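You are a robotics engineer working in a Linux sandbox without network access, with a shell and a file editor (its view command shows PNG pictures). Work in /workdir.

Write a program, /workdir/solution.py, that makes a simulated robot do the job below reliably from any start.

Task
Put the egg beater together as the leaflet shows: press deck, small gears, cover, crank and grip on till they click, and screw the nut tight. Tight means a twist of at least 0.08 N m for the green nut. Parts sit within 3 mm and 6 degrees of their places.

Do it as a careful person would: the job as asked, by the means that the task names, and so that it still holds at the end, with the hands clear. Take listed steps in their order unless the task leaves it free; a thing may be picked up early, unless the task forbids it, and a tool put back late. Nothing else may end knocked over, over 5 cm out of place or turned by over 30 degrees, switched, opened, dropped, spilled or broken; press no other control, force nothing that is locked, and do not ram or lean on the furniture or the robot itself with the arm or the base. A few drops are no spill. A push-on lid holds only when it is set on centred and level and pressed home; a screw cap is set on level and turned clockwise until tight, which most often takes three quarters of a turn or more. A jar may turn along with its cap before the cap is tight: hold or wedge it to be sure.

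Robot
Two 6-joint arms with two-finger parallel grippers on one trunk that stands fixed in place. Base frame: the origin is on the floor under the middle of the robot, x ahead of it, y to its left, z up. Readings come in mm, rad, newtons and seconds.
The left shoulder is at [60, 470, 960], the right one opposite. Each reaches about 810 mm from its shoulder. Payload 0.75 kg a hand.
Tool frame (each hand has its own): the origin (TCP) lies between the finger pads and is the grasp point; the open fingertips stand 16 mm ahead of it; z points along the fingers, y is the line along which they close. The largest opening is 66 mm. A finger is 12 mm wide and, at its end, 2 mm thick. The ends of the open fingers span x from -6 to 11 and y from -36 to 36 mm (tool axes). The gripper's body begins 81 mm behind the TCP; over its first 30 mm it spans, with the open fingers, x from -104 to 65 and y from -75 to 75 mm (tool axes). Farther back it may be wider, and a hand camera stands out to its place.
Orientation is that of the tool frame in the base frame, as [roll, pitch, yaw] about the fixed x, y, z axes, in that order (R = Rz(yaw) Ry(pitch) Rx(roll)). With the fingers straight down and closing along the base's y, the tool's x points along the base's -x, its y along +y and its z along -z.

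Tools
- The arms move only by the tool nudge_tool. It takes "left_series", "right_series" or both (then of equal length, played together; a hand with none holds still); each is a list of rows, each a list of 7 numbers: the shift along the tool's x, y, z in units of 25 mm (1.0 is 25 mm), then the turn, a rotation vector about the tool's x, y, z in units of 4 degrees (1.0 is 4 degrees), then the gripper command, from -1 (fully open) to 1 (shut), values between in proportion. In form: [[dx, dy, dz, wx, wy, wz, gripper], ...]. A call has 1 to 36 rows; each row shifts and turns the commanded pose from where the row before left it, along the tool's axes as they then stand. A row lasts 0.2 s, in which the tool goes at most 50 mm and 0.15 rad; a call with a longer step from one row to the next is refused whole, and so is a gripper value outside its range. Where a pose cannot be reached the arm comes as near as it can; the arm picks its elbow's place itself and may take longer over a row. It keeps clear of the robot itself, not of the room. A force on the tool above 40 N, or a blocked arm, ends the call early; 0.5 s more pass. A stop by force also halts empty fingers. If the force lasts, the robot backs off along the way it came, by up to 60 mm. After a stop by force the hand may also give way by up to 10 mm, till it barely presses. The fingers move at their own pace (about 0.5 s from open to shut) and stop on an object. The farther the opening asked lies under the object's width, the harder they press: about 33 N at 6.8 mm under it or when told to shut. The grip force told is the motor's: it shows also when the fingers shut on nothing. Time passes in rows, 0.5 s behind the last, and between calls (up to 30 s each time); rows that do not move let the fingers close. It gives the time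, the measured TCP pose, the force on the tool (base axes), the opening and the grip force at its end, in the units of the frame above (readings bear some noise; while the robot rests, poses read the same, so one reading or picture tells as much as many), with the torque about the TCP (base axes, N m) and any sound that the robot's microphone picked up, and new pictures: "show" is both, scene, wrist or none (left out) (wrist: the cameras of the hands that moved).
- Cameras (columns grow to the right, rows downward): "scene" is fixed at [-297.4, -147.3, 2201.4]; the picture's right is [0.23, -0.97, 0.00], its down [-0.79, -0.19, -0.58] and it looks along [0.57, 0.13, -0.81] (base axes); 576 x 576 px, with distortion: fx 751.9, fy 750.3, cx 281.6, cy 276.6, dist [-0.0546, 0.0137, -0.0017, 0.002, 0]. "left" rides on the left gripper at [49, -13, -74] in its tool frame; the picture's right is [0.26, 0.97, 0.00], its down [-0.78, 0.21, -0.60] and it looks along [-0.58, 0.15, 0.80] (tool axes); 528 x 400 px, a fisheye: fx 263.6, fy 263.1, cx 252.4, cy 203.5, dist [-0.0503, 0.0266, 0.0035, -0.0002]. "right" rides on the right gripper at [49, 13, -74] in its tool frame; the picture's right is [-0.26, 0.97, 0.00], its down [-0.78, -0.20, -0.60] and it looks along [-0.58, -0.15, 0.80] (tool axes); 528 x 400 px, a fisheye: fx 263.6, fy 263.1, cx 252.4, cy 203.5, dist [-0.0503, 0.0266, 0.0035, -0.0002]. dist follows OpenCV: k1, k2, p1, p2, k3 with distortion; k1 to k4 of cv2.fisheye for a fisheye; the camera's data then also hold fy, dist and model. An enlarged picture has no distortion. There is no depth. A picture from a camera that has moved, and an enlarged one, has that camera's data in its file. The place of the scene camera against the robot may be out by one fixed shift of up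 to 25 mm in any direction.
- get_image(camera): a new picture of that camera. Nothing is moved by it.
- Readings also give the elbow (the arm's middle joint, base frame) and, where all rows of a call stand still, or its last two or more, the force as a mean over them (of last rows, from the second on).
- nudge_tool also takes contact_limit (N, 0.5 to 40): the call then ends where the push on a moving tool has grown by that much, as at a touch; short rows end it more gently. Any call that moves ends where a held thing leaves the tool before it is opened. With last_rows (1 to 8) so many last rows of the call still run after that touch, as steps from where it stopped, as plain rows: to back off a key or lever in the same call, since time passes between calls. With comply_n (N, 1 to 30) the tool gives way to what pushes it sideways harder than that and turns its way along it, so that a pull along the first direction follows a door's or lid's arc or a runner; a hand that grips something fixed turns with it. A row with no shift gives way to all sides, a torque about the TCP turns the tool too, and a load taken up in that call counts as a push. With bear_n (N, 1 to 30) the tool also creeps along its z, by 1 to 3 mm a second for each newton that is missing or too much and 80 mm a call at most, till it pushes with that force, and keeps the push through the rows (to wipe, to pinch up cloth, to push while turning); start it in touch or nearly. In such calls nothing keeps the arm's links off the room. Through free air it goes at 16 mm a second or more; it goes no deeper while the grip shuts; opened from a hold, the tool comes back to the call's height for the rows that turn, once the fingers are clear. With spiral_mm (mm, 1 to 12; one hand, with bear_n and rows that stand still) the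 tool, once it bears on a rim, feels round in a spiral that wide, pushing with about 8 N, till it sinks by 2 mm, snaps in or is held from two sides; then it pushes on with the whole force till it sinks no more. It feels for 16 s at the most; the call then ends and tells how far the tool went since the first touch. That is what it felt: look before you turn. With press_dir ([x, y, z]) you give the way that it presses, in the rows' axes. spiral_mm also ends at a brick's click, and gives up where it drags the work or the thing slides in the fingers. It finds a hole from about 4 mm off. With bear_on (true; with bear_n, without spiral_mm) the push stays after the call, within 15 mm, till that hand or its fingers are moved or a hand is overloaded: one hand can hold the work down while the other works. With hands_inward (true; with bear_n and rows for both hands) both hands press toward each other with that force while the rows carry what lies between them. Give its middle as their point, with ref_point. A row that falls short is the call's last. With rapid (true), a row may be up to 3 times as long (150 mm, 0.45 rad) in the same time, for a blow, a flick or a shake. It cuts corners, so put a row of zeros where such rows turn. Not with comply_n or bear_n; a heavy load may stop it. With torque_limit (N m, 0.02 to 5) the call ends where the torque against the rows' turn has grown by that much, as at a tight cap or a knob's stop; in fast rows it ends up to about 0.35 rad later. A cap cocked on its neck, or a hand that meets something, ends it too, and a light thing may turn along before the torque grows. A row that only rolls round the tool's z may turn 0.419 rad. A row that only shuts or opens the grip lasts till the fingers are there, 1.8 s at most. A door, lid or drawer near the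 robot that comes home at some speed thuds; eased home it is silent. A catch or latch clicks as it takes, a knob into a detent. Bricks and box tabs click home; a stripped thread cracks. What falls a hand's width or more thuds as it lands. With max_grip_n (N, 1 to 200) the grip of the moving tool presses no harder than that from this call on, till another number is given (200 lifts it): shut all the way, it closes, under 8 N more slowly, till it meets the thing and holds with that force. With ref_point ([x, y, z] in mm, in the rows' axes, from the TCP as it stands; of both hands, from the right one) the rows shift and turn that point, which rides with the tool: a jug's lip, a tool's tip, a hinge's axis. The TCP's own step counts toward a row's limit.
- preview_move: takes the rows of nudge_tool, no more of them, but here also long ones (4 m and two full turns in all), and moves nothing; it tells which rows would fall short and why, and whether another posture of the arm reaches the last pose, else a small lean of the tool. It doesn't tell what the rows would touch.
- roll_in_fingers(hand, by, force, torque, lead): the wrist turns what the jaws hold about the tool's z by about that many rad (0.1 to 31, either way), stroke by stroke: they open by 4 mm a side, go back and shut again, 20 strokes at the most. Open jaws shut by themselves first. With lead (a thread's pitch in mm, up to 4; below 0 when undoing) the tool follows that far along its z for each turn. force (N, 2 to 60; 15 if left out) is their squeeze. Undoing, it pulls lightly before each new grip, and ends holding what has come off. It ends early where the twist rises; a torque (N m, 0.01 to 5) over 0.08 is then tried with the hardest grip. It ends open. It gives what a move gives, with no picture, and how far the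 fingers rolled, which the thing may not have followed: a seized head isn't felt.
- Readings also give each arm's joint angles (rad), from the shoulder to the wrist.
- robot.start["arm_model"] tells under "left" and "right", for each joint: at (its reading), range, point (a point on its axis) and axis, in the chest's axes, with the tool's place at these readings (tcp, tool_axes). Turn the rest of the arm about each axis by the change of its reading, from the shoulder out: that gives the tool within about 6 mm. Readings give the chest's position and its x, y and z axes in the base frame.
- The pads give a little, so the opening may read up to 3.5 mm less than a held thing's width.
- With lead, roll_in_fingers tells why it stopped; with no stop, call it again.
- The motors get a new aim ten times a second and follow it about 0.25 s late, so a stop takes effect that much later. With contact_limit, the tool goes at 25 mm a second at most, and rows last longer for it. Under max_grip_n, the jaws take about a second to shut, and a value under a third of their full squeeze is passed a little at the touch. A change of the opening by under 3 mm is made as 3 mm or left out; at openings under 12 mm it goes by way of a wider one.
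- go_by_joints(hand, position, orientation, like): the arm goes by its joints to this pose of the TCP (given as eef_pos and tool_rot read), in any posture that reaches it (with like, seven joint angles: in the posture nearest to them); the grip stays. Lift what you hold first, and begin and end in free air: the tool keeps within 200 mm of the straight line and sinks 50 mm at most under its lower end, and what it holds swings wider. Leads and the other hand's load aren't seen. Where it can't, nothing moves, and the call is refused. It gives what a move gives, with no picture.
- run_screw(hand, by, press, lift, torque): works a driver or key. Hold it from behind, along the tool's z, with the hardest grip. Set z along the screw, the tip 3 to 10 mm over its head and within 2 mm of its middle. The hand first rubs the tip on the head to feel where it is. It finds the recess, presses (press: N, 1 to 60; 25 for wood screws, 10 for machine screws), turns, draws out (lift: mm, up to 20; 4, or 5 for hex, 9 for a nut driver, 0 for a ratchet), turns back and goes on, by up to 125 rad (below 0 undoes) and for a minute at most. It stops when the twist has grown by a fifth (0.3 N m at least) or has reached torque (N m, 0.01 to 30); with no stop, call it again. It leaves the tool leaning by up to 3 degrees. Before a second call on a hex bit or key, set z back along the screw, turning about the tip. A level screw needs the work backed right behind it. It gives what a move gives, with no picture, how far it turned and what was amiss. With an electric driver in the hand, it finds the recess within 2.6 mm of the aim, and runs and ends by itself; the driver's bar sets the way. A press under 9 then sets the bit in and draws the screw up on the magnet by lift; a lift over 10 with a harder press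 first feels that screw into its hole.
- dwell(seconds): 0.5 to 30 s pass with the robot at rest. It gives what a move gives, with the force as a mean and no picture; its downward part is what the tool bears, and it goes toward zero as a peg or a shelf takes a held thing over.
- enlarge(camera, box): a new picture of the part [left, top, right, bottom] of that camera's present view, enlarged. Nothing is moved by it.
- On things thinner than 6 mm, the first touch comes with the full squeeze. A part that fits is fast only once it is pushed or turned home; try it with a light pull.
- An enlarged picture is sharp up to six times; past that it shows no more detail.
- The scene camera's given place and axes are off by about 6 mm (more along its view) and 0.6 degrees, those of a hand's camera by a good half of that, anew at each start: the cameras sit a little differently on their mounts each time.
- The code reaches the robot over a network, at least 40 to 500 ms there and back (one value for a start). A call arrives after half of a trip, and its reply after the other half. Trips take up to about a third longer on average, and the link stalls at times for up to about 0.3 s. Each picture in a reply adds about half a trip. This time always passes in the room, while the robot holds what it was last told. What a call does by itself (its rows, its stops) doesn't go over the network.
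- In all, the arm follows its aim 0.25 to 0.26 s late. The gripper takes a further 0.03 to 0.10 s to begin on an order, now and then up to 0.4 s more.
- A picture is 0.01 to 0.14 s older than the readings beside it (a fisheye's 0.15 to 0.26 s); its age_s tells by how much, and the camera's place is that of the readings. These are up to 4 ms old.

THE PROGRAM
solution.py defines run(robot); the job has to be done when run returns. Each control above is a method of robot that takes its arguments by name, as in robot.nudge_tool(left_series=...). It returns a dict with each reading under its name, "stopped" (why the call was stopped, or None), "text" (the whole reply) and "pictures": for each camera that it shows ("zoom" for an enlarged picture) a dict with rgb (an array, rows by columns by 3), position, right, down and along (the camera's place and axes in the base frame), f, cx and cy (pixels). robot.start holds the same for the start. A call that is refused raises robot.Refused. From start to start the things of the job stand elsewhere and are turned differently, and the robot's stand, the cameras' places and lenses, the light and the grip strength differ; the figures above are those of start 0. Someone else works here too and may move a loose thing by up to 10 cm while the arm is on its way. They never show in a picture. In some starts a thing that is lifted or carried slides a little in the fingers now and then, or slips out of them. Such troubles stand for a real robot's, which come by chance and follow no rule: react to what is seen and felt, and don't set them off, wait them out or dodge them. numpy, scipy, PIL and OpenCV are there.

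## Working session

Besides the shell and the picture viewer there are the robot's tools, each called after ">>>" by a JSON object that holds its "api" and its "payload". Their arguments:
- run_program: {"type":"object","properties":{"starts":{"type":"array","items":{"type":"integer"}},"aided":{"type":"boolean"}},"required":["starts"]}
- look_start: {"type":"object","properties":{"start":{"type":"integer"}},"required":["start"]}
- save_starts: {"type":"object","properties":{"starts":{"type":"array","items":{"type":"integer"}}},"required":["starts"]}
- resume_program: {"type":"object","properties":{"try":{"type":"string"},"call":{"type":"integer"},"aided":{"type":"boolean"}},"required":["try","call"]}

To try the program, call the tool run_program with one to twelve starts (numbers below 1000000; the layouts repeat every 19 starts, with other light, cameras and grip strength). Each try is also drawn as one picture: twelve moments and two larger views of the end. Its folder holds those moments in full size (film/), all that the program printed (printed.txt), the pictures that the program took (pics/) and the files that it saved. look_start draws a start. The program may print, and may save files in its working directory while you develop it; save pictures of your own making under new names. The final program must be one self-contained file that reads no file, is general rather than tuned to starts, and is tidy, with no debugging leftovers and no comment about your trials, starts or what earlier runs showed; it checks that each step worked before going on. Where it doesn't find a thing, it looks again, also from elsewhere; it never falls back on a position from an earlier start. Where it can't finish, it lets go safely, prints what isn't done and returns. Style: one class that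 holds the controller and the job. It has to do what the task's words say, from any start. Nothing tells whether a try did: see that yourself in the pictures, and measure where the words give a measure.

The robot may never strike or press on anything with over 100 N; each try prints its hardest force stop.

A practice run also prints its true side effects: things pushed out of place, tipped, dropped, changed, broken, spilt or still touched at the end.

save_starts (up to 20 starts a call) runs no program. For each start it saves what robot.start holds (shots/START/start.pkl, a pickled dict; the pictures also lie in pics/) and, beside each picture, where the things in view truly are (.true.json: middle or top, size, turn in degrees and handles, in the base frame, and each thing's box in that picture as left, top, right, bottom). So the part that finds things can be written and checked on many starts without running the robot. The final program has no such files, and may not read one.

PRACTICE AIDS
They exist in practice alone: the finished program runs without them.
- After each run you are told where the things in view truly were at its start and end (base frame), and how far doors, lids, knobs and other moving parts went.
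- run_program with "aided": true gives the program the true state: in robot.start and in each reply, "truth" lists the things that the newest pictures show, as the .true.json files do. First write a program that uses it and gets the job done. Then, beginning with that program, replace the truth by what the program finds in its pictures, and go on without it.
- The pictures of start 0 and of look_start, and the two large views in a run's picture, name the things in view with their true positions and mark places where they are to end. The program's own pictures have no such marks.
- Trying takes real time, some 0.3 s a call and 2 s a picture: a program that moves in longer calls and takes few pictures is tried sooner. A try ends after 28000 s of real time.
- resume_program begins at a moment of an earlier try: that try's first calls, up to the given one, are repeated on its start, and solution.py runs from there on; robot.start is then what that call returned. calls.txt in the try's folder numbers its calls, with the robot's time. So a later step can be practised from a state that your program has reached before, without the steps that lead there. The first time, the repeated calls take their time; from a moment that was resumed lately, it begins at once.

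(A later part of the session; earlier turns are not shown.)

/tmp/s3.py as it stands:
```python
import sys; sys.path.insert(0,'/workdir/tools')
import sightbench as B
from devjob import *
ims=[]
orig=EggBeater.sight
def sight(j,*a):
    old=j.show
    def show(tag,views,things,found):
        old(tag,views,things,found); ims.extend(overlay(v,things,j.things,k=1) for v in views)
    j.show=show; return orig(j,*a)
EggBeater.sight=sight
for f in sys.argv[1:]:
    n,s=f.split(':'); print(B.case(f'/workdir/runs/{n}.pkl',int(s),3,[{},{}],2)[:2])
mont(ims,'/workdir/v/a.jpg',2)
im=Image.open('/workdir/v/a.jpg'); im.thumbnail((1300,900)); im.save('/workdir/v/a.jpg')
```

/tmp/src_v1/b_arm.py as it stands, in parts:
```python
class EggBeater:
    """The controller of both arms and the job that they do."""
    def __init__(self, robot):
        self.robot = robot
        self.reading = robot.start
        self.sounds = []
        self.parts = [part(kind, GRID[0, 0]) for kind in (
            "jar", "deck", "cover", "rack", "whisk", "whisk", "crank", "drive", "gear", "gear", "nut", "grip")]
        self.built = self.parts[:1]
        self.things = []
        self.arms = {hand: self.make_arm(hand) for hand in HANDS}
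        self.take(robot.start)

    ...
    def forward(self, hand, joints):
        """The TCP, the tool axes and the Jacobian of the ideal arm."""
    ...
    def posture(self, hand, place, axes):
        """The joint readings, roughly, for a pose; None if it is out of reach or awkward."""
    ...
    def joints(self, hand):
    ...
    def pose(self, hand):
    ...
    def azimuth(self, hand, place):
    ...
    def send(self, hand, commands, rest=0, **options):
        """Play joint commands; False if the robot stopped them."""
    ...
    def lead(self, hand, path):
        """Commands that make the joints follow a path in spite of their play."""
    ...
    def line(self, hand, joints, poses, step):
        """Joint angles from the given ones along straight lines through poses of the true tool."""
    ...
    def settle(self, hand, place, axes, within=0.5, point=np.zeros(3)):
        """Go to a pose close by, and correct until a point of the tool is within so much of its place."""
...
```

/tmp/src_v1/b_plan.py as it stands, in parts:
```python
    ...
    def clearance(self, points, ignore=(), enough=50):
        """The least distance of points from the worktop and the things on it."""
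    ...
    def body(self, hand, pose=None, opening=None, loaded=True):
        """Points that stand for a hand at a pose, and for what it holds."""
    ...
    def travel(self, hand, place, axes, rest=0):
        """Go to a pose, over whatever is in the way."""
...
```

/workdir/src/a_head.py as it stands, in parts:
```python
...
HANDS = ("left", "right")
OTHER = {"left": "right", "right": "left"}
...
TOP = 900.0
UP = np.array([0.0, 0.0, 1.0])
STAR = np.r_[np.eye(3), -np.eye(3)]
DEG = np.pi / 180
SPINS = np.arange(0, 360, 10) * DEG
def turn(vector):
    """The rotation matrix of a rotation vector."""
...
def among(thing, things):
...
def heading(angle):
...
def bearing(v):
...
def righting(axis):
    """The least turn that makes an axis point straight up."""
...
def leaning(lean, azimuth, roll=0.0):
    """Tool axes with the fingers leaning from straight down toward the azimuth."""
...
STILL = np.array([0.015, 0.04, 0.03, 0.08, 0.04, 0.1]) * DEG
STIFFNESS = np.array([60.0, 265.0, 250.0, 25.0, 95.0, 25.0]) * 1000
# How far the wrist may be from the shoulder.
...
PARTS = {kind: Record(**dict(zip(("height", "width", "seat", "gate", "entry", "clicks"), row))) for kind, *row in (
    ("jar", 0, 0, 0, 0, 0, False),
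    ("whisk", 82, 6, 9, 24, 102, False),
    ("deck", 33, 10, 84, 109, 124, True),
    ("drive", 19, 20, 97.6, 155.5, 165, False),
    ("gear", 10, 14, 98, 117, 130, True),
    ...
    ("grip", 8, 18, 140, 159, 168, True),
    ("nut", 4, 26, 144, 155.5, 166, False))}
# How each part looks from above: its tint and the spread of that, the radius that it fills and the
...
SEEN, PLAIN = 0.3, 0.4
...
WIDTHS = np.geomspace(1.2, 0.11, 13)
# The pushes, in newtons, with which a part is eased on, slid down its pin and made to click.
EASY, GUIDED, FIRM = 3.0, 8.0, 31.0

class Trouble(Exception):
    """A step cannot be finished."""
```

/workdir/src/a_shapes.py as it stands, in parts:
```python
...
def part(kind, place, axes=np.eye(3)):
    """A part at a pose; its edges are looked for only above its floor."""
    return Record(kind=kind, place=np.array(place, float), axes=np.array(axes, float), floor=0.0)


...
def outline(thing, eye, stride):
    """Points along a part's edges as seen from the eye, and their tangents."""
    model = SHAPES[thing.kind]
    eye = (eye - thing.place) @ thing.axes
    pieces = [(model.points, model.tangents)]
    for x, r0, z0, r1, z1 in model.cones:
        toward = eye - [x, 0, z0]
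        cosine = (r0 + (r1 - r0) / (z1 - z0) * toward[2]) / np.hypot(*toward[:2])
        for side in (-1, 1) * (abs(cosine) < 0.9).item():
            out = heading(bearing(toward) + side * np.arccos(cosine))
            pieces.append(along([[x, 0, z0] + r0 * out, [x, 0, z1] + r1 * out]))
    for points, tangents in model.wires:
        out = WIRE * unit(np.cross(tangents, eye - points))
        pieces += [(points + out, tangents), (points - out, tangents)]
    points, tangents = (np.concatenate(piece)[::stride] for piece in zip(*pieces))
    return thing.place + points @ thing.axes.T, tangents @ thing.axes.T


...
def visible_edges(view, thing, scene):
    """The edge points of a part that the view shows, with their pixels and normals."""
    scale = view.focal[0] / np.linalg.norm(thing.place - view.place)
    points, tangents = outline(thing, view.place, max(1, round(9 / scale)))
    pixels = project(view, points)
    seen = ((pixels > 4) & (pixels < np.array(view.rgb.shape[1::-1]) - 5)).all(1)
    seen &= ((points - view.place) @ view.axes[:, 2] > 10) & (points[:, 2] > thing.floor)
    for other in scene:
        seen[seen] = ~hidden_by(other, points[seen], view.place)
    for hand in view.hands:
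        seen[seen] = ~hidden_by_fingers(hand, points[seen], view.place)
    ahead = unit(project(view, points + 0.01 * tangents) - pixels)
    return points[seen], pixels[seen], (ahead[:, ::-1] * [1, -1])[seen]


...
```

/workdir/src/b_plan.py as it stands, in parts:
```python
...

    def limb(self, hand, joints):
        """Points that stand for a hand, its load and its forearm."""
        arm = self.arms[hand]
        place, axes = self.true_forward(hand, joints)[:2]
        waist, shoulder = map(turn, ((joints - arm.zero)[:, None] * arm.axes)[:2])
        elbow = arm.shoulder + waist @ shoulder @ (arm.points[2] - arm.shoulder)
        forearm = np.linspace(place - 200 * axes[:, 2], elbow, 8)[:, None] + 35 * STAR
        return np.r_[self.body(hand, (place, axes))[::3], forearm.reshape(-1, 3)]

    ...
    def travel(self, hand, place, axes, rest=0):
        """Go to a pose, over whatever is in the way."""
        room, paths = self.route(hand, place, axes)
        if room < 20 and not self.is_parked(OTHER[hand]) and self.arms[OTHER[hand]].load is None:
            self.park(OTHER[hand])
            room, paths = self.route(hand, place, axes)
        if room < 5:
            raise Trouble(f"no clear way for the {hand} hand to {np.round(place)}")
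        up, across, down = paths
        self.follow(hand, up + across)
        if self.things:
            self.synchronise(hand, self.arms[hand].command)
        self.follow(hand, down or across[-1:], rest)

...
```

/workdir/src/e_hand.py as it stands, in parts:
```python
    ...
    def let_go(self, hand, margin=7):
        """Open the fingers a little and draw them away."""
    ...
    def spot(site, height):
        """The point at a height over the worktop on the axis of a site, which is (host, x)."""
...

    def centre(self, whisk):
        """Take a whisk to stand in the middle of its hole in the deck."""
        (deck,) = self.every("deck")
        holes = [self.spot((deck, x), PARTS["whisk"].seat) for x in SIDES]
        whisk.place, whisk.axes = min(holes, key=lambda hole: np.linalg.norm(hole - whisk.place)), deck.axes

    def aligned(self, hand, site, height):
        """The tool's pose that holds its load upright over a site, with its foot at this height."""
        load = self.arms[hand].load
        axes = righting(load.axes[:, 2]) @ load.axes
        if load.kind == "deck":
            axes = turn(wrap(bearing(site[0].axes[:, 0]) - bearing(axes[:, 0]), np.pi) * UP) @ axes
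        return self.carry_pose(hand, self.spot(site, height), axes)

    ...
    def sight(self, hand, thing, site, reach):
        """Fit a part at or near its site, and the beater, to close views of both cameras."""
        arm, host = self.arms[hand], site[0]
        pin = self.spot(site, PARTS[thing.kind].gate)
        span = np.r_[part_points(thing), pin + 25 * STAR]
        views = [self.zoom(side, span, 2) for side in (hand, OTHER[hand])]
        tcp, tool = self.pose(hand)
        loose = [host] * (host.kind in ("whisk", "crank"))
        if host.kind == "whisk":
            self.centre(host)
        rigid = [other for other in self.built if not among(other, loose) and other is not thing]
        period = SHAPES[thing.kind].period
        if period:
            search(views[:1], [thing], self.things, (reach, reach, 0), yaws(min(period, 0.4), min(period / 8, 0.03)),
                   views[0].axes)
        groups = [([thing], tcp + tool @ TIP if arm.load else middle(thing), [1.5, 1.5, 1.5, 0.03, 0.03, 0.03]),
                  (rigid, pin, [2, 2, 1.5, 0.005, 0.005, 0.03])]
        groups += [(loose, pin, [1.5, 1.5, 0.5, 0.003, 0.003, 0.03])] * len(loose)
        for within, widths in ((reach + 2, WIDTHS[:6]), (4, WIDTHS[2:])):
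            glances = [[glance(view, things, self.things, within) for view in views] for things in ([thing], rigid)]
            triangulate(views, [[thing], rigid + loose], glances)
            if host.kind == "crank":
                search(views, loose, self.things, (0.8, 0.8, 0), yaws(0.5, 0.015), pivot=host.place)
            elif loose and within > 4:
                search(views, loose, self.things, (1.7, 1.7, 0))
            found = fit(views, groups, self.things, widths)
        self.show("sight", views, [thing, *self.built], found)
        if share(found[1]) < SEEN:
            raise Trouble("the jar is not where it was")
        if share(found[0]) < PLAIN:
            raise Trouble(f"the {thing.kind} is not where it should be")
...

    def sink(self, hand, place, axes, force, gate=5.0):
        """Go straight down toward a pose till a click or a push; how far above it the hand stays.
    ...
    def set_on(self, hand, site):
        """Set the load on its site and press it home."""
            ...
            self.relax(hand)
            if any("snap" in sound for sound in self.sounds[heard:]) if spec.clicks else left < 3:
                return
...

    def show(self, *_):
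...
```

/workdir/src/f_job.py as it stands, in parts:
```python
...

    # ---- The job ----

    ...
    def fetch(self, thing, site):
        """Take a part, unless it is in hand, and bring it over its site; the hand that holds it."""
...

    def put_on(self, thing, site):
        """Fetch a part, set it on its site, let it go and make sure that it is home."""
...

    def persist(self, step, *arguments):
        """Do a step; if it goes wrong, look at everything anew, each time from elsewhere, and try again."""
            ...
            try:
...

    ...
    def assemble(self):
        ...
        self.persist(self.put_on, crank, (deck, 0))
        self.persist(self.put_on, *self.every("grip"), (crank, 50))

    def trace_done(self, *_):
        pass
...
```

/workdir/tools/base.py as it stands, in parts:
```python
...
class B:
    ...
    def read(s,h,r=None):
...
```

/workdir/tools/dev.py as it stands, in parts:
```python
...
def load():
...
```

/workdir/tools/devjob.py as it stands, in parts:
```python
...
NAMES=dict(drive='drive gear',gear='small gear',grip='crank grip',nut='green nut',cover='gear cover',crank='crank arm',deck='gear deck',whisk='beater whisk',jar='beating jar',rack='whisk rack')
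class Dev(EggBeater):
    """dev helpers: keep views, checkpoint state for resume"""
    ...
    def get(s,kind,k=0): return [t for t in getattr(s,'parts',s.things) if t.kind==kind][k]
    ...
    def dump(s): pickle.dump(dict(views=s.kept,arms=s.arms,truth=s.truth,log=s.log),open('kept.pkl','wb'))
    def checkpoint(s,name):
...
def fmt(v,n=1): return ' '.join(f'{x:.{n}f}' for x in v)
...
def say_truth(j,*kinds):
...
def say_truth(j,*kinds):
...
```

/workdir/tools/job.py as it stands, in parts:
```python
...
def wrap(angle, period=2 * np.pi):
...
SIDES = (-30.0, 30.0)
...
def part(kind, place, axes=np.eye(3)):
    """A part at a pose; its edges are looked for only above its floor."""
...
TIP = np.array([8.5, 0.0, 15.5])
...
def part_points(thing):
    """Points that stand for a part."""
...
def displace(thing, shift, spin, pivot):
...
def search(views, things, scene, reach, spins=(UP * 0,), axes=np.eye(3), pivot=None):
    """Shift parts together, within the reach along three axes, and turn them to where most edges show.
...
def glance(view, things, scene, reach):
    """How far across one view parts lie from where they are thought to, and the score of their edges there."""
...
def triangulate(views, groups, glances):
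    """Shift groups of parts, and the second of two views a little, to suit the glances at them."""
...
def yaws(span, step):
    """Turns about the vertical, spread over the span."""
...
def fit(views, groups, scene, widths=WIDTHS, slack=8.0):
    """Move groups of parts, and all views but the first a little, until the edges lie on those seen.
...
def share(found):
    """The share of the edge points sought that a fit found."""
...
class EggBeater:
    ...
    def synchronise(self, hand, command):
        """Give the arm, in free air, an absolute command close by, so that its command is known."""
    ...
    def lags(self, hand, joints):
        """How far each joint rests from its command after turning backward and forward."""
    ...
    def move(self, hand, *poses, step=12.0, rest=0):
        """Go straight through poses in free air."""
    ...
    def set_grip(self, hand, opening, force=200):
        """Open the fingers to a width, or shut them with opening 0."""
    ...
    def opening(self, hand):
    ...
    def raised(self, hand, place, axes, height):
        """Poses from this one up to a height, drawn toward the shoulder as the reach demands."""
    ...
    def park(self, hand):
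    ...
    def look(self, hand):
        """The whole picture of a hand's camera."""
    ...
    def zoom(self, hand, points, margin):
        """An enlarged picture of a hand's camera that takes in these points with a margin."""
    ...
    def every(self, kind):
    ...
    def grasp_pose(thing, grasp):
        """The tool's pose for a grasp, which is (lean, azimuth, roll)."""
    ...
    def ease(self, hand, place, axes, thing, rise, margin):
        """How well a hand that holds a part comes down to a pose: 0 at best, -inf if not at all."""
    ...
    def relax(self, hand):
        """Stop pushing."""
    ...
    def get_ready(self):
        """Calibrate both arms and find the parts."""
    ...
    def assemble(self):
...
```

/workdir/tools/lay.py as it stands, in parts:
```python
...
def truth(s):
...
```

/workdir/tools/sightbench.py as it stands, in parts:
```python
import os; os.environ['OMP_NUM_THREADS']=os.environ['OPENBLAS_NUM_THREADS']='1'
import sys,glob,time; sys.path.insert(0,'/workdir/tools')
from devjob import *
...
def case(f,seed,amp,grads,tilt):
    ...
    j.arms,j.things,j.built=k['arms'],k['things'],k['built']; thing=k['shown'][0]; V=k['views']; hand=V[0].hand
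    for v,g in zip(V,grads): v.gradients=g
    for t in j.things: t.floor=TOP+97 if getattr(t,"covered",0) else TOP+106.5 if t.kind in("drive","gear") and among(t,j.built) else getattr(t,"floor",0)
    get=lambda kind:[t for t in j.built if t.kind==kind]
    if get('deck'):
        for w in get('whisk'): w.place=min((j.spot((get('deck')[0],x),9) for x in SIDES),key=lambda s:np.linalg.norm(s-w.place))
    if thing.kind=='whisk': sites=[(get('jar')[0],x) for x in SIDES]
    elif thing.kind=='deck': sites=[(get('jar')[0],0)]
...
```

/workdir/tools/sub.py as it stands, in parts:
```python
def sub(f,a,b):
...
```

```bash
cd /workdir; sed -i 's/    thing=k\[.shown.\]\[0\]//; s/^    for v,g in zip(V,grads): v.gradients=g/    j.parts=j.things\n    for v,g in zip(V,grads): v.gradients=g/' tools/sightbench.py
cat > src/e_nut.py <<'E'

    # ---- Screwing the nut ----

    def props(self, hand, site):
        """Poses in which a hand's shut fingers can bear on the cover, each with its merit and its limb."""
        props = []
        for around in SPINS[::2]:
            tip = self.spot(site, PARTS["cover"].seat + 24) + 37 * heading(around)
            for aside in np.arange(-45, 46, 15) * DEG:
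                for lean in (50 * DEG, 62 * DEG):
                    axes = leaning(lean, self.azimuth(hand, tip) + aside)
                    place = tip - axes @ TIP
                    above = [(place + rise * UP, axes) for rise in (8, 18, 30)]
                    if (all(self.posture(hand, *pose) is not None for pose in above)
                            and min(self.clearance(self.body(hand, pose, 0)) for pose in above) > 7):
                        limb = cKDTree(self.limb(hand, self.posture(hand, *above[0]), 0))
                        props.append(Record(place=place, axes=axes, merit=-3 * aside ** 2, limb=limb))
        return props

    def plan_twist(self, nut, site):
        """The hand that turns the nut, its grasps along a stroke, and where the other one holds the beater."""
        seated = part("nut", self.spot(site, PARTS["nut"].seat))
        best = Record(merit=-np.inf)
        for hand in HANDS:
            props = self.props(OTHER[hand], site)
            for lean in np.array([45, 50, 55]) * DEG:
                grasps = [(lean, self.azimuth(hand, nut.place) + aside * DEG, 0) for aside in range(60, -61, -5)]
                poses = [self.grasp_pose(seated, grasp) for grasp in grasps]
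                limbs = [self.limb(hand, self.posture(hand, *pose), 38)
                         if self.ease(hand, *pose, nut, 10, 16) > -np.inf else None for pose in poses]
                for prop in props:
                    run = []
                    for grasp, limb in zip(grasps, limbs):
                        clear = limb is not None and prop.limb.query(limb, distance_upper_bound=28)[0].min() > 27
                        run = run + [grasp] if clear else []
                        if len(run) > 6 and len(run) + prop.merit > best.merit:
                            best = Record(merit=len(run) + prop.merit, hand=hand, grasps=run, prop=prop)
        if best.merit == -np.inf:
            raise Trouble("there is no room to turn the nut")
        return best.hand, best.grasps, best.prop

    def bear_down(self, hand, prop):
        """Press a hand's shut fingers on the cover, so that the beater can neither slide nor turn."""
        self.arms[hand].grip = 1.0
        self.travel(hand, prop.place + 25 * UP, prop.axes)
        self.settle(hand, prop.place + 7 * UP, prop.axes, 1.0)
        if abs(self.sink(hand, prop.place, prop.axes, STEADY)) > 5:
            raise Trouble("the cover is not where it was")

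    def gauge(self, hand, nut, site):
        """Fit the beater and the nut on it to an enlarged picture; how far the nut is over its seat."""
        views = [self.zoom(hand, np.r_[part_points(nut), nut.place + 25 * STAR], 2)]
        beater = [thing for thing in self.built if thing is not nut]
        search(views, beater + [nut], self.things, (5, 5, 0))
        search(views, [nut], self.things, (0.4, 0.4, 1.2), yaws(np.pi / 6, 0.04))
        whole = fit(views, [(beater + [nut], nut.place, [2, 2, 1, 0.005, 0.005, 0.03])], self.things, WIDTHS[:8])
        found = fit(views, [([nut], nut.place, [0.05, 0.05, 0.5, 0, 0, 0.05]),
                            (beater, nut.place, [0.05, 0.05, 0.5, 0, 0, 0.03])], self.things, WIDTHS[4:])
        self.show("gauge", views, [nut, *beater], found)
        if min(share(whole), share(found[0])) < PLAIN:
            raise Trouble("the nut is not where it should be")
        height = nut.place[2] - self.spot(site, PARTS["nut"].seat)[2]
        nut.place = self.spot(site, PARTS["nut"].seat + height)
        return height

    def twist(self, hand, nut, angle):
        """Carry the fingers clockwise round the nut's axis, bearing down a little."""
        tcp, tool = self.pose(hand)
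        spins = [turn(-step * UP) for step in np.linspace(0, angle, 2 + int(angle / (3.5 * DEG)))[1:]]
        path = self.line(hand, self.joints(hand),
                         [(nut.place + spin @ (tcp - nut.place), spin @ tool) for spin in spins], 99)
        commands = [joints - 2 * self.forward(hand, joints)[2][2] / STIFFNESS for joints in self.lead(hand, path)]
        if not self.send(hand, commands):
            raise Trouble(f"the {hand} hand was stopped: {self.reading['stopped']}")
E
python3 - <<'E'
import sys; sys.path.insert(0,'/workdir/tools')
from sub import sub
s=open('/workdir/src/f_job.py').read()
s='\n'+s[s.index('    # ---- The job ----'):]
a=s.index('    def put_on('); b=s.index('    def persist(')
s=s[:a]+'''    def note_home(self, thing, site):
        """Count a part to the beater, and stop looking for edges that are now hidden or may have turned."""
        thing.place = self.spot(site, PARTS[thing.kind].seat)
        thing.axes = righting(thing.axes[:, 2]) @ thing.axes
        if thing.kind == "deck":
            for other in self.built:
                other.floor = TOP + 97
        if thing.kind in ("drive", "gear"):
            thing.floor = TOP + 106.5
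        if not among(thing, self.built):
            self.built.append(thing)

    def put_on(self, thing, site):
        """Fetch a part, set it on its site, let it go and make sure that it is home."""
        if among(thing, self.built):
            return
        spec = PARTS[thing.kind]
        hand = self.fetch(thing, site)
        self.set_on(hand, site)
        self.let_go(hand)
        try:
            self.sight(hand, thing, site, 3)
            offset = thing.place - self.spot(site, spec.seat)
            print("home?", np.round(offset, 1))
            if np.linalg.norm(offset * [0.6, 0.6, 1]) > 2.5 or thing.axes[2, 2] < np.cos(5 * DEG):
                raise Trouble(f"the {thing.kind} is not home")
            self.note_home(thing, site)
        finally:
            if spec.clicks:
                self.note_home(thing, site)
        self.trace_done(thing)

'''+s[b:]
s=s.replace('''        self.persist(self.put_on, *self.every("grip"), (crank, 50))
''','''        self.persist(self.put_on, *self.every("grip"), (crank, 50))
        self.persist(self.put_on, *self.every("nut"), (deck, 0))
''')
open('/workdir/src/f_job.py','w').write(s)
sub('a_head.py','''    ("nut", 4, 26, 144, 155.5, 166, False))}''','''    ("nut", 4, 26, 150.7, 155.5, 166, False))}''')
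sub('a_head.py','''# The pushes, in newtons, with which a part is eased on, slid down its pin and made to click.
EASY, GUIDED, FIRM = 3.0, 8.0, 31.0''','''# The pushes, in newtons, with which a part is eased on, slid down its pin and made to click, and
# with which the beater is held down.
EASY, GUIDED, FIRM, STEADY = 3.0, 8.0, 31.0, 13.0
# The height of the nut's foot over the worktop when it has been screwed down on the crank.
SCREWED = 144.0''')
s=open('/workdir/src/e_nut.py').read().replace('PARTS["nut"].seat','SCREWED'); open('/workdir/src/e_nut.py','w').write(s)
sub('b_plan.py','''    def limb(self, hand, joints):''','''    def limb(self, hand, joints, opening=None):''')
sub('b_plan.py','''self.body(hand, (place, axes))[::3]''','''self.body(hand, (place, axes), opening)[::3]''')
sub('b_plan.py','''self.arms[OTHER[hand]].load is None:''','''self.arms[OTHER[hand]].grip < 1:''')
sub('e_hand.py','''if spec.clicks else left < 3:''','''if spec.clicks else left < 2.5:''')
sub('b_arm.py','''        self.arms = {hand''','''        self.arms = {hand''')
sub('a_head.py','STIFFNESS = np.array([60.0,','STIFFNESS = np.array([190.0,')
E
cat tools/dev.py; python3 tools/dev.py; ls src
cat > /tmp/n2.py <<'E'
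import sys,time,json; sys.path.insert(0,'/workdir/tools')
from devjob import *
k=pickle.load(open('/workdir/runs/020_start5/cp_grip.pkl','rb')); j=EggBeater.__new__(EggBeater); vars(j).update(k)
nut=j.every('nut')[0]; deck=j.every('deck')[0]; crank=j.every('crank')[0]; grip=j.every('grip')[0]
nut.place=j.spot((deck,0),151); j.built.append(nut)
for n in range(19):
    T=json.load(open(f'/workdir/shots/{n}/pics/000_scene.true.json')); T=T if isinstance(T,list) else T.get('things')
    c=[t for t in T if t['name']=='beating jar'][0]['centre']; d=np.r_[c[:2]-j.built[0].place[:2],0]
    for t in j.built: t.place=t.place+d
    j.area.back=c[0]+75
    nearer=min(HANDS,key=lambda h:np.linalg.norm(deck.place-j.arms[h].shoulder))
    w=((-100 if nearer=='left' else 100)*DEG-bearing(crank.axes[:,0]))*UP; p=crank.place.copy()
    for t in (crank,grip): displace(t,0,w,p)
    t0=time.time()
    try:
        h,g,pr=j.plan_twist(nut,(deck,0)); tip=pr.place+pr.axes@TIP-deck.place
        print(n,c[:2],h,'lean',round(g[0][0]/DEG),'az',round(g[0][1]/DEG),round(g[-1][1]/DEG),'sweep',5*len(g)-5,'prop at',round(bearing(tip)/DEG),'az',round(bearing(pr.axes[:,2])/DEG),'lean',round(np.arccos(-pr.axes[2,2])/DEG),'merit %.1f'%pr.merit,'%.1fs'%(time.time()-t0))
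    except Trouble as e: print(n,c,e)
E
python3 /tmp/n2.py
```

```text
import sys,glob,pickle,time,os
import numpy as np
np.set_printoptions(precision=2,suppress=True,linewidth=200)
def source():
    return ''.join(open(f).read() for f in sorted(glob.glob('/workdir/src/*.py')))
def load():
    open('/workdir/tools/job.py','w').write(source())
if __name__=='__main__':
    load()
    if len(sys.argv)>1:
        open('/workdir/solution.py','w').write(source()+'\n\n'+open(sys.argv[1]).read())
a_head.py
a_shapes.py
b_arm.py
b_plan.py
c_cal.py
c_find.py
d_choose.py
e_hand.py
e_nut.py
f_job.py
0 [547.0, 24.0, 946.0] there is no room to turn the nut
1 [499.0, 7.0, 946.0] there is no room to turn the nut
2 [536.0, 71.0, 946.0] there is no room to turn the nut
3 [447.0, 36.0, 946.0] there is no room to turn the nut
4 [464.0, 71.0, 946.0] there is no room to turn the nut
5 [468.0, 81.0, 946.0] there is no room to turn the nut
6 [433.0, -22.0] right lean 55 az 75 30 sweep 45 prop at 40 az -95 lean 62 merit -1.9 9.9s
7 [441.0, 91.0, 946.0] there is no room to turn the nut
8 [399.0, 4.0, 946.0] there is no room to turn the nut
9 [415.0, -58.0] right lean 55 az 74 24 sweep 50 prop at 40 az -98 lean 62 merit -1.9 9.9s
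10 [468.0, 71.0, 946.0] there is no room to turn the nut
11 [444.0, 26.0, 946.0] there is no room to turn the nut
12 [386.0, -6.0] right lean 55 az 75 25 sweep 50 prop at 40 az -97 lean 62 merit -1.9 9.0s
13 [447.0, 19.0, 946.0] there is no room to turn the nut
14 [425.0, -8.0] right lean 50 az 72 32 sweep 40 prop at 40 az -94 lean 62 merit -1.9 9.5s
15 [520.0, 54.0, 946.0] there is no room to turn the nut
16 [502.0, 60.0, 946.0] there is no room to turn the nut
17 [516.0, 39.0, 946.0] there is no room to turn the nut
18 [451.0, 10.0, 946.0] there is no room to turn the nut
```

```bash
cd /workdir; cat > /tmp/n3.py <<'E'
import sys,time,json; sys.path.insert(0,'/workdir/tools')
from devjob import *
k=pickle.load(open('/workdir/runs/020_start5/cp_grip.pkl','rb')); j=EggBeater.__new__(EggBeater); vars(j).update(k)
nut=j.every('nut')[0]; deck=j.every('deck')[0]; crank=j.every('crank')[0]; grip=j.every('grip')[0]
nut.place=j.spot((deck,0),144); j.built.append(nut)
print(bearing(crank.axes[:,0])/DEG)
P=j.props('right',(deck,0)); print(len(P))
AZ=range(0,-101,-10); L=[j.limb('left',j.posture('left',*j.grasp_pose(nut,(50*DEG,a*DEG,0))),38) for a in AZ if j.posture('left',*j.grasp_pose(nut,(50*DEG,a*DEG,0))) is not None]
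rows=[]
for pr in P:
    tip=pr.place+pr.axes@TIP-deck.place; d=[pr.limb.query(l)[0].min() for l in L]
    rows.append((sum(np.minimum(d,30)),f"at {round(bearing(tip)/DEG)} az {round(bearing(pr.axes[:,2])/DEG)} lean {round(np.arccos(-pr.axes[2,2])/DEG)} m {pr.merit:.1f}: {fmt(d,0)}"))
for r in sorted(rows)[::-1][:25]: print(r[1])
E
python3 /tmp/n3.py
```

```text
-112.24710465756138
27
at -60 az 96 lean 62 m -1.9: 15 16 18 21 25 28 32 29 26 23 20
at -40 az 81 lean 62 m -0.8: 11 16 19 22 26 29 26 23 20 17 15
at -20 az 81 lean 62 m -0.8: 7 16 19 23 26 22 19 16 14 11 10
at 0 az 82 lean 62 m -0.8: 8 11 16 19 17 14 11 9 6 4 2
at -160 az 41 lean 62 m -0.2: 3 2 2 2 5 8 9 10 11 13 15
at -160 az 26 lean 62 m -0.8: 2 1 1 2 2 7 9 10 11 13 15
at -160 az 11 lean 62 m -1.9: 3 2 1 1 2 4 3 10 12 12 14
at -160 az 26 lean 50 m -0.8: 2 2 1 2 3 4 7 9 10 11 13
at -160 az 41 lean 50 m -0.2: 1 1 1 1 1 5 8 9 10 12 13
at -180 az 57 lean 62 m -0.0: 2 2 1 2 2 2 5 7 9 10 11
at -180 az 42 lean 62 m -0.2: 2 2 2 1 2 3 5 7 9 9 11
at -180 az 27 lean 62 m -0.8: 2 2 1 1 2 2 5 7 8 9 11
at -180 az 12 lean 62 m -1.9: 2 3 2 1 1 2 3 6 9 9 11
at -180 az 42 lean 50 m -0.2: 2 2 1 1 1 1 2 5 7 9 10
at -180 az 27 lean 50 m -0.8: 2 2 1 2 0 1 1 5 7 9 10
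at 160 az 42 lean 62 m -0.2: 2 2 2 2 1 2 2 1 4 6 9
at 160 az 27 lean 62 m -0.8: 1 2 1 1 1 1 2 2 5 7 9
at 160 az 57 lean 62 m -0.0: 1 2 1 1 2 1 1 1 3 6 8
at 160 az 57 lean 50 m -0.0: 2 1 1 1 2 2 2 2 1 3 6
at 160 az 42 lean 50 m -0.2: 2 2 0 1 1 1 2 1 2 4 6
at 140 az 27 lean 62 m -0.8: 1 2 3 2 2 1 1 0 1 1 3
at 120 az 27 lean 62 m -0.8: 1 1 2 3 2 1 1 1 1 2 2
at 140 az 42 lean 62 m -0.2: 2 2 2 1 2 1 0 1 1 2 3
at 140 az 42 lean 50 m -0.2: 1 2 2 1 1 1 1 1 2 1 1
at 140 az 57 lean 50 m -0.0: 2 2 1 1 1 2 2 1 1 1 1
```

```bash
cd /workdir; python3 - <<'E'
s=open('/workdir/src/e_nut.py').read()
a=s.index('    def props('); b=s.index('    def plan_twist(')
s=s[:a]+'''    def props(self, hand, site):
        """Poses in which a hand's open fingers can bear on the deck's rim, each with its merit and its limb."""
        props = []
        centre = self.spot(site, PARTS["deck"].seat + 13)
        for aside in np.arange(-50, 51, 10) * DEG:
            for lean in np.array([55, 65, 75]) * DEG:
                azimuth = self.azimuth(hand, centre) + aside
                axes = leaning(lean, azimuth)
                place = centre - 50.5 * heading(azimuth) - axes @ TIP
                above = [(place + rise * UP, axes) for rise in (6, 16, 28)]
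                if (all(self.posture(hand, *pose) is not None for pose in above)
                        and min(self.clearance(self.body(hand, pose, 66)) for pose in above) > 2):
                    limb = cKDTree(self.limb(hand, self.posture(hand, place + 6 * UP, axes), 66))
                    props.append(Record(place=place, axes=axes, merit=-3 * aside ** 2, limb=limb))
        return props

'''+s[b:]
open('/workdir/src/e_nut.py','w').write(s)
E
python3 tools/dev.py; python3 /tmp/n3.py; python3 /tmp/n2.py
```

```text
-112.24710465756138
18
at -96 az 84 lean 75 m -0.8: 42 44 45 46 47 48 49 51 53 55 56
at -96 az 84 lean 65 m -0.8: 37 41 44 45 46 47 48 50 52 54 55
at -96 az 84 lean 55 m -0.8: 33 36 40 44 45 46 47 49 51 53 54
at -116 az 64 lean 75 m -0.1: 40 39 41 43 45 46 47 48 49 50 52
at -106 az 74 lean 75 m -0.4: 39 42 44 45 46 47 48 49 50 53 55
at -106 az 74 lean 65 m -0.4: 35 37 41 44 45 46 47 48 50 51 54
at -116 az 64 lean 65 m -0.1: 28 35 36 40 44 45 46 47 48 49 51
at -136 az 44 lean 75 m -0.1: 23 33 39 38 41 43 44 45 46 47 48
at -106 az 74 lean 55 m -0.4: 18 32 36 40 44 45 46 47 48 50 53
at -116 az 64 lean 55 m -0.1: 17 18 32 35 40 43 45 46 47 48 50
at -136 az 44 lean 65 m -0.1: 12 22 27 34 36 40 43 44 45 46 48
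at -126 az 54 lean 55 m -0.0: 6 17 18 32 35 40 43 44 45 47 48
at -166 az 14 lean 75 m -1.5: 3 11 19 22 32 39 38 40 43 44 45
at -136 az 44 lean 55 m -0.1: 6 6 17 17 32 35 39 43 44 45 46
at -176 az 4 lean 75 m -2.3: 7 3 11 19 22 32 39 38 40 43 44
at -166 az 14 lean 65 m -1.5: 5 4 5 12 21 27 34 35 39 43 44
at -176 az 4 lean 65 m -2.3: 4 5 4 5 11 21 27 34 35 39 42
at -166 az 14 lean 55 m -1.5: 1 3 3 6 5 17 17 31 34 39 42
0 [547.0, 24.0] left lean 55 az -3 -83 sweep 80 prop at -115 az 65 lean 75 merit -0.4 1.5s
1 [499.0, 7.0] left lean 55 az 3 -97 sweep 100 prop at -113 az 67 lean 75 merit -0.4 2.4s
2 [536.0, 71.0] left lean 55 az 10 -95 sweep 105 prop at -111 az 69 lean 75 merit -0.4 1.9s
3 [447.0, 36.0] left lean 45 az 7 -108 sweep 115 prop at -117 az 63 lean 75 merit -0.1 3.1s
4 [464.0, 71.0] left lean 45 az 10 -105 sweep 115 prop at -117 az 63 lean 75 merit -0.1 2.8s
5 [468.0, 81.0] left lean 45 az 6 -104 sweep 110 prop at -116 az 64 lean 75 merit -0.1 2.5s
6 [433.0, -22.0] right lean 45 az 110 -5 sweep 115 prop at 117 az -63 lean 75 merit -0.1 2.7s
7 [441.0, 91.0] left lean 45 az 10 -105 sweep 115 prop at -114 az 66 lean 75 merit -0.1 2.2s
8 [399.0, 4.0] left lean 45 az 6 -114 sweep 120 prop at -115 az 65 lean 75 merit -0.1 3.6s
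9 [415.0, -58.0] right lean 45 az 109 -6 sweep 115 prop at 114 az -66 lean 75 merit -0.1 3.2s
10 [468.0, 71.0] left lean 45 az 5 -105 sweep 110 prop at -117 az 63 lean 75 merit -0.1 3.1s
11 [444.0, 26.0] left lean 45 az 6 -109 sweep 115 prop at -118 az 62 lean 75 merit -0.1 3.2s
12 [386.0, -6.0] right lean 45 az 115 -5 sweep 120 prop at 114 az -66 lean 75 merit -0.1 3.5s
13 [447.0, 19.0] left lean 45 az 5 -110 sweep 115 prop at -118 az 62 lean 75 merit -0.1 2.9s
14 [425.0, -8.0] right lean 45 az 112 -3 sweep 115 prop at 117 az -63 lean 75 merit -0.1 3.0s
15 [520.0, 54.0] left lean 50 az 8 -97 sweep 105 prop at -121 az 59 lean 75 merit -0.1 2.1s
16 [502.0, 60.0] left lean 50 az 7 -103 sweep 110 prop at -120 az 60 lean 75 merit -0.1 2.3s
17 [516.0, 39.0] left lean 55 az 6 -99 sweep 105 prop at -112 az 68 lean 75 merit -0.4 2.2s
18 [451.0, 10.0] left lean 50 az 10 -110 sweep 120 prop at -119 az 61 lean 75 merit -0.1 3.0s
```

```bash
cd /workdir; sed -i 's/np.array(\[55, 65, 75\])/np.array([55, 62, 70])/' src/e_nut.py; python3 tools/dev.py; cat > solution.py <<'E'
import sys,os; sys.path.insert(0,'/workdir/tools')
from devjob import *
START=int(os.getcwd().split('start')[-1])
def nut_exp(j):
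    nut=j.get('nut'); site=(j.get('deck'),0)
    h,grasps,prop=j.plan_twist(nut,site); o=OTHER[h]; a=j.arms[h]
    span=grasps[0][1]-grasps[-1][1]
    print('TWIST',h,np.round(np.array([grasps[0],grasps[-1]])/DEG),'prop',round(bearing(prop.axes[:,2])/DEG))
    j.park(h); j.bear_down(o,prop); j.look(o); say_truth(j,'jar','nut')
    a.grip=1-38/33; place,axes=j.grasp_pose(nut,grasps[-1]); j.travel(h,place+20*UP,axes); j.move(h,(place+3*UP,axes))
    T=lambda k:j.truth[NAMES[k]][0]
    limit=START in (9,); forces=[33,33] if limit else [6,6,9,12,16,22,33,33] if START%2 else [9,9,12,16,22,33,33]
    level=0; last=None; total=0
    for stroke in range(48):
        j.move(h,*[j.grasp_pose(nut,g) for g in grasps[::-1][::2]+grasps[:1]],step=48,rest=1)
        height=j.gauge(h,nut,site); j.look(h)
        yaw=T('nut')['yaw']-T('jar')['yaw']; went=None if last is None else (last-yaw+60)%360-60; last=yaw; total+=went or 0
        print(f'STROKE {stroke} [{j.calls}] t {j.reading["clock"]:.0f} height {height:.2f} yaw {wrap(bearing(nut.axes[:,0]),np.pi/6)/DEG:.1f} TRUE went {went} total {total}',T('nut')['foot_top_z'],T('nut')['yaw'],'jar',T('jar')['centre'],T('jar')['yaw'],'crank',T('crank')['yaw'])
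        if went is not None and (went<0.5*span/DEG or level): level+=1
        if level>=len(forces): break
        j.settle(h,*j.grasp_pose(nut,grasps[0]),0.7)
        w=j.set_grip(h,0,forces[level]); Tz=[]
        n=5 if level or height<0.6 else 2
        tcp0,tool0=j.pose(h)
        for k in range(n):
            if limit:
                send=j.send; j.send=lambda hand,c,**kw:send(hand,c,torque_limit=0.15,**kw)
            try: j.twist(h,nut,span/n)
            except Trouble as e: print('   ',e,'at',round(wrap(bearing(tool0[:,2])-bearing(j.pose(h)[1][:,2]))/DEG)); break
            finally:
                if limit: del j.send
            F=np.array(j.reading[h+'_wrist_force']); tcp,tool=j.pose(h); tz=j.reading[h+'_wrist_torque'][2]+np.cross(tcp-nut.place,F)[2]/1000
            R=turn(wrap(bearing(tool[:,2])-bearing(tool0[:,2]))*UP); e=tcp-nut.place-R@(tcp0-nut.place)
            s=f'    f{forces[level]} {j.reading[h+"_grasp_force"]} w {j.opening(h)} Tz {tz:.2f} F {fmt(F,0)} e {fmt(e)}'
            if n>2: j.look(h); s+=f" nut {T('nut')['yaw']} jar {T('jar')['yaw']} hand {bearing(tool[:,2])/DEG:.0f}"
            print(s)
        stopped=j.reading['stopped']
        j.set_grip(h,38)
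        if stopped: j.synchronise(h,j.joints(h)-j.lags(h,j.joints(h)).mean(0))
        if any('crack' in x for x in j.sounds): break
    j.move(h,*j.raised(h,*j.pose(h),j.pose(h)[0][2]+25)); j.park(h); j.relax(o); j.park(o)
def run(robot):
    out=sys.stdout; sys.stdout=open('log.txt','w',buffering=1); j=Dev(robot)
    try:
        j.get_ready()
        j.assemble(); j.checkpoint('nut')
        nut_exp(j)
    except Exception: traceback.print_exc(file=sys.stdout)
    finally: j.dump(); sys.stdout.flush(); sys.stdout=out
E
python3 /tmp/n2.py | cut -c1-90 | head -4; timeout 200 python3 tools/sightbench.py '020_*/s*_sight_gear.pkl' 3 2
```

```text
0 [547.0, 24.0] left lean 55 az -3 -83 sweep 80 prop at -115 az 65 lean 70 merit -0.4 1.9s
1 [499.0, 7.0] left lean 55 az 3 -97 sweep 100 prop at -103 az 77 lean 70 merit -0.8 2.0s
2 [536.0, 71.0] left lean 55 az 10 -95 sweep 105 prop at -101 az 79 lean 70 merit -0.8 1.6
3 [447.0, 36.0] left lean 45 az 7 -108 sweep 115 prop at -117 az 63 lean 70 merit -0.1 2.8
020_start3/s032_gear dev 0.4 0.4 0.4 0.0 ok 1111 best-ref -2.6 -0.1 -0.5
020_start3/s033_gear dev 0.9 0.0 0.6 0.9 ok 1111 best-ref -2.9 -0.3 -0.9
020_start3/s034_gear dev 0.8 1.7 0.8 0.0 ok 1111 best-ref -2.1 -2.0 0.1
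020_start3/s036_gear dev 0.0 0.0 3.5 0.0 ok 1111 best-ref -3.2 3.3 1.3
020_start3/s037_gear dev 5.2 0.0 0.0 0.1 ok 1111 best-ref -0.4 2.3 0.2
020_start3/s040_gear dev 0.0 3.9 5.6 0.0 ok 1111 best-ref 1.8 0.7 -0.6
020_start3/s041_gear dev 0.1 0.0 2.0 0.0 ok 1111 best-ref 1.9 0.8 -0.6
020_start3/s042_gear dev 0.9 0.6 3.7 0.0 ok 1111 best-ref 1.6 0.3 0.5
020_start5/s032_gear dev 0.0 1.1 1.3 0.7 ok 1111 best-ref -1.7 0.4 0.8
020_start5/s033_gear dev 0.6 0.0 1.3 1.4 ok 1111 best-ref -1.2 -1.4 -0.9
020_start5/s034_gear dev 0.3 0.0 0.4 0.3 ok 1111 best-ref -1.1 -0.7 0.3
020_start5/s035_gear dev 0.0 0.2 0.6 0.0 ok 1111 best-ref -1.0 -0.7 0.2
020_start5/s036_gear dev 0.0 3.0 3.0 2.6 ok 1111 best-ref 1.1 2.1 1.5
020_start5/s040_gear dev 0.8 0.8 0.7 0.0 ok 1111 best-ref 0.3 0.8 0.4
19 bad of 64 time each 2.82
```

```bash
cd /workdir; python3 /tmp/s3.py 020_start3/s032_sight_gear:1 020_start3/s041_sight_gear:1
```

```text
(True, array([-2.63, -0.12,  0.3 ]))
(True, array([ 1.85,  0.81, -0.53]))
```

View /workdir/v/a.jpg

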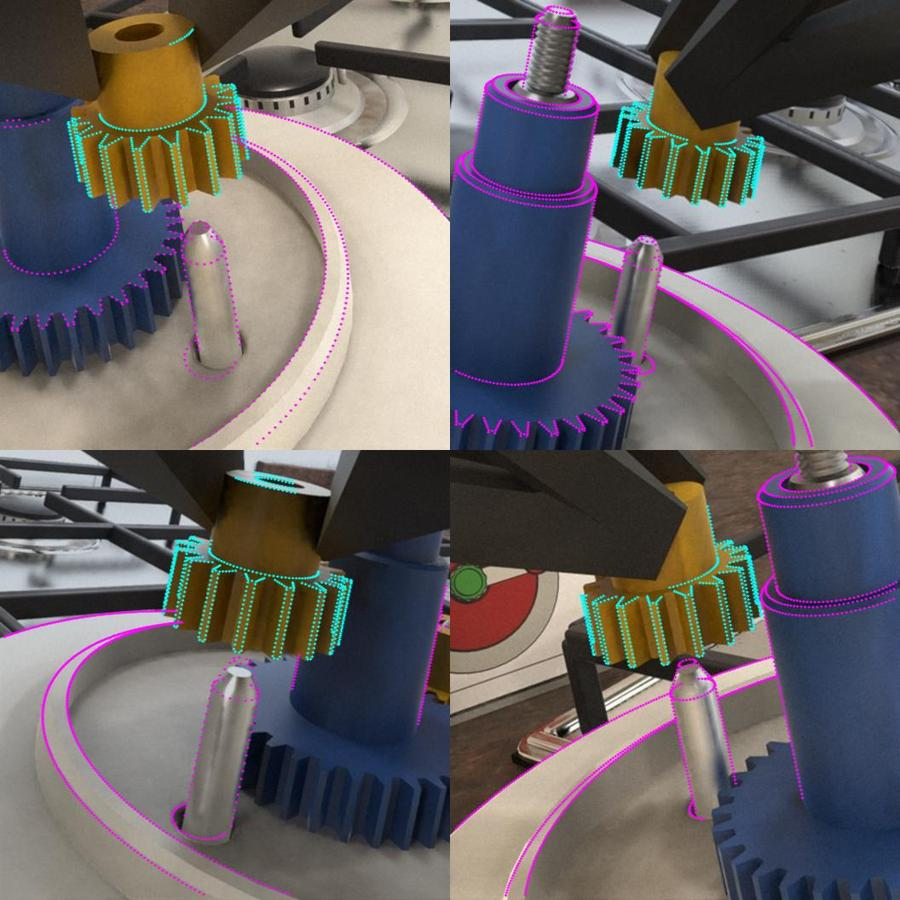

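```bash
cd /workdir; python3 - <<'E'
import sys; sys.path.insert(0,'/workdir/tools')
from sub import sub
sub('a_shapes.py','''    points, tangents = (np.concatenate(piece)[::stride] for piece in zip(*pieces))
    return thing.place + points @ thing.axes.T, tangents @ thing.axes.T''','''    points, tangents = (np.concatenate(piece)[::stride] for piece in zip(*pieces))
    above = points[:, 2] >= thing.floor
    return thing.place + points[above] @ thing.axes.T, tangents[above] @ thing.axes.T''')
sub('a_shapes.py','''    seen &= ((points - view.place) @ view.axes[:, 2] > 10) & (points[:, 2] > thing.floor)''','''    seen &= (points - view.place) @ view.axes[:, 2] > 10''')
sub('a_shapes.py','''only above its floor.''','''only from its floor up, a height over its foot.''')
sub('f_job.py','other.floor = TOP + 97','other.floor = 97 - PARTS[other.kind].seat')
sub('f_job.py','thing.floor = TOP + 106.5','thing.floor = 9')
s=open('tools/sightbench.py').read()
s=s.replace('''t.floor=TOP+97 if getattr(t,"covered",0) else TOP+106.5 if''','''t.floor=97-PARTS[t.kind].seat if getattr(t,"covered",0) else 9 if''')
a=s.index("    if get('deck'):"); b=s.index("    if thing.kind=='whisk'"); s=s[:a]+s[b:]
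open('tools/sightbench.py','w').write(s)
E
python3 tools/dev.py; timeout 200 python3 tools/sightbench.py '020_*/s*_sight_gear.pkl' 3 2;  python3 /tmp/s3.py 020_start3/s040_sight_gear:52 020_start5/s036_sight_gear:121
```

```text
020_start3/s032_gear dev 0.0 0.0 2.8 0.0 ok 1111 best-ref -0.1 -0.0 0.1
020_start3/s033_gear dev 0.0 1.4 0.1 0.1 ok 1111 best-ref -0.0 0.1 1.0
020_start3/s034_gear dev 2.1 0.0 2.1 0.0 ok 1111 best-ref -0.2 0.3 0.3
020_start3/s036_gear dev 0.0 0.0 3.7 0.0 ok 1111 best-ref -4.3 3.3 1.7
020_start3/s037_gear dev 5.1 0.0 0.0 0.0 ok 1111 best-ref -2.4 1.7 0.8
020_start3/s040_gear dev 0.0 3.9 5.6 0.0 ok 1111 best-ref -0.1 0.0 -0.0
020_start3/s041_gear dev 0.1 0.0 2.0 0.0 ok 1111 best-ref -0.1 -0.1 0.1
020_start3/s042_gear dev 0.7 0.0 4.1 0.6 ok 1111 best-ref 0.0 -0.0 0.0
020_start5/s032_gear dev 0.0 1.1 1.5 0.8 ok 1111 best-ref -1.0 3.5 2.7
020_start5/s033_gear dev 0.6 0.0 1.3 1.4 ok 1111 best-ref -0.5 1.6 0.7
020_start5/s036_gear dev 0.0 3.0 3.0 2.6 ok 1111 best-ref 1.7 3.3 1.8
18 bad of 64 time each 1.95
(True, array([-5.57,  1.19,  0.92]))
(True, array([-1.1 ,  2.4 ,  1.64]))
```

View /workdir/v/a.jpg

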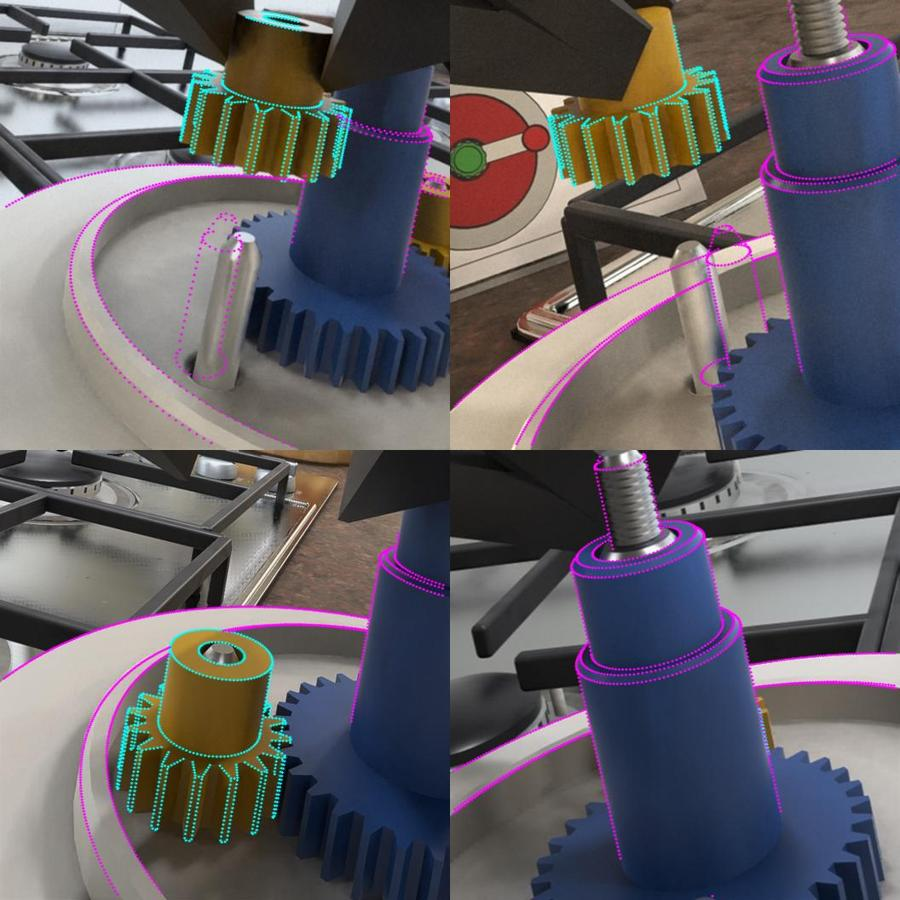

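```bash
cd /workdir; python3 - <<'E'
s=open('/workdir/src/e_hand.py').read()
a=s.index('        if host.kind == "whisk":\n            self.centre(host)'); b=s.index('        rigid = [')
s=s[:a]+s[b:]
a=s.index('        groups += [(loose'); b=s.index('        self.show("sight"')
s=s[:a]+'''        for within in (reach + 2, 4):
            glances = [[glance(view, things, self.things, within) for view in views] for things in ([thing], rigid)]
            triangulate(views, [[thing], rigid], glances)
            fit(views, groups, self.things, WIDTHS[:6])
            if loose:
                self.centre(host)
        if loose:
            search(views, loose, self.things, (1.2, 1.2, 0), yaws(0.5 if host.kind == "crank" else 0.2, 0.02),
                   pivot=self.every("deck")[0].place)
            groups.append((loose, pin, [0.8, 0.8, 0.5, 0.003, 0.003, 0.03]))
        found = fit(views, groups, self.things, WIDTHS[4:])
'''+s[b:]
a=s.index('    def centre('); b=s.index('    def aligned(')
s=s[:a]+'''    def centre(self, thing):
        """Take a whisk to stand in the middle of its hole in the deck, or the crank to be on the post."""
        places = [self.spot((*self.every("deck"), x), PARTS[thing.kind].seat) for x in (0, *SIDES)]
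        thing.place = min(places, key=lambda place: np.linalg.norm(place - thing.place))

'''+s[b:]
open('/workdir/src/e_hand.py','w').write(s)
E
python3 tools/dev.py; timeout 500 python3 tools/sightbench.py '020_*/s*_sight_*.pkl' 3 2
```

```text
020_start3/s022_whisk dev 1.7 0.0 0.0 0.0 ok 1111 best-ref -0.9 -1.0 1.2
020_start3/s024_deck dev 4.0 0.0 0.0 0.0 ok 1111 best-ref -0.6 -1.8 0.3
020_start3/s036_gear dev 0.0 0.0 0.0 0.0 ok 1111 best-ref -4.3 3.3 1.7
020_start3/s037_gear dev 0.0 0.0 0.0 0.0 ok 1111 best-ref -2.3 1.7 0.6
020_start3/s042_gear dev 1.4 0.0 0.0 6.7 ok 1111 best-ref 1.2 -0.7 0.5
020_start3/s052_crank dev 2.4 0.0 0.0 0.1 ok 1111 best-ref 0.0 -0.0 -0.0
020_start3/s055_grip dev 0.9 0.0 1.0 0.0 ok 1111 best-ref 0.0 0.1 0.1
020_start5/s016_whisk dev 0.0 0.5 0.6 1.0 ok 1111 best-ref 0.8 -0.4 -0.2
020_start5/s017_whisk dev 0.2 0.9 1.1 0.0 ok 1111 best-ref -0.5 -0.7 0.8
020_start5/s021_whisk dev 0.0 0.9 0.9 0.1 ok 1111 best-ref 0.1 0.1 -0.1
020_start5/s024_deck dev 0.0 2.0 2.0 1.8 ok 1111 best-ref -3.5 -2.4 3.4
020_start5/s025_deck dev 1.7 5.0 0.0 2.5 ok 1111 best-ref 0.2 0.2 -0.1
020_start5/s032_gear dev 2.5 0.0 2.5 0.1 ok 1111 best-ref -0.4 1.6 1.9
020_start5/s033_gear dev 0.0 0.0 0.0 0.0 ok 1111 best-ref -1.0 5.3 1.4
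020_start5/s034_gear dev 0.0 0.0 0.0 0.1 ok 1111 best-ref -0.7 3.5 0.4
020_start5/s035_gear dev 0.0 0.0 0.0 1.3 ok 1111 best-ref -0.4 2.0 0.7
020_start5/s036_gear dev 1.8 0.3 0.3 0.0 ok 1111 best-ref -0.2 0.7 0.4
020_start5/s038_gear dev 0.0 1.4 1.4 1.4 ok 1111 best-ref 0.6 -1.2 -0.7
020_start5/s048_crank dev 0.0 0.1 0.1 3.0 ok 1111 best-ref 0.0 -0.0 0.0
26 bad of 252 time each 2.57
```

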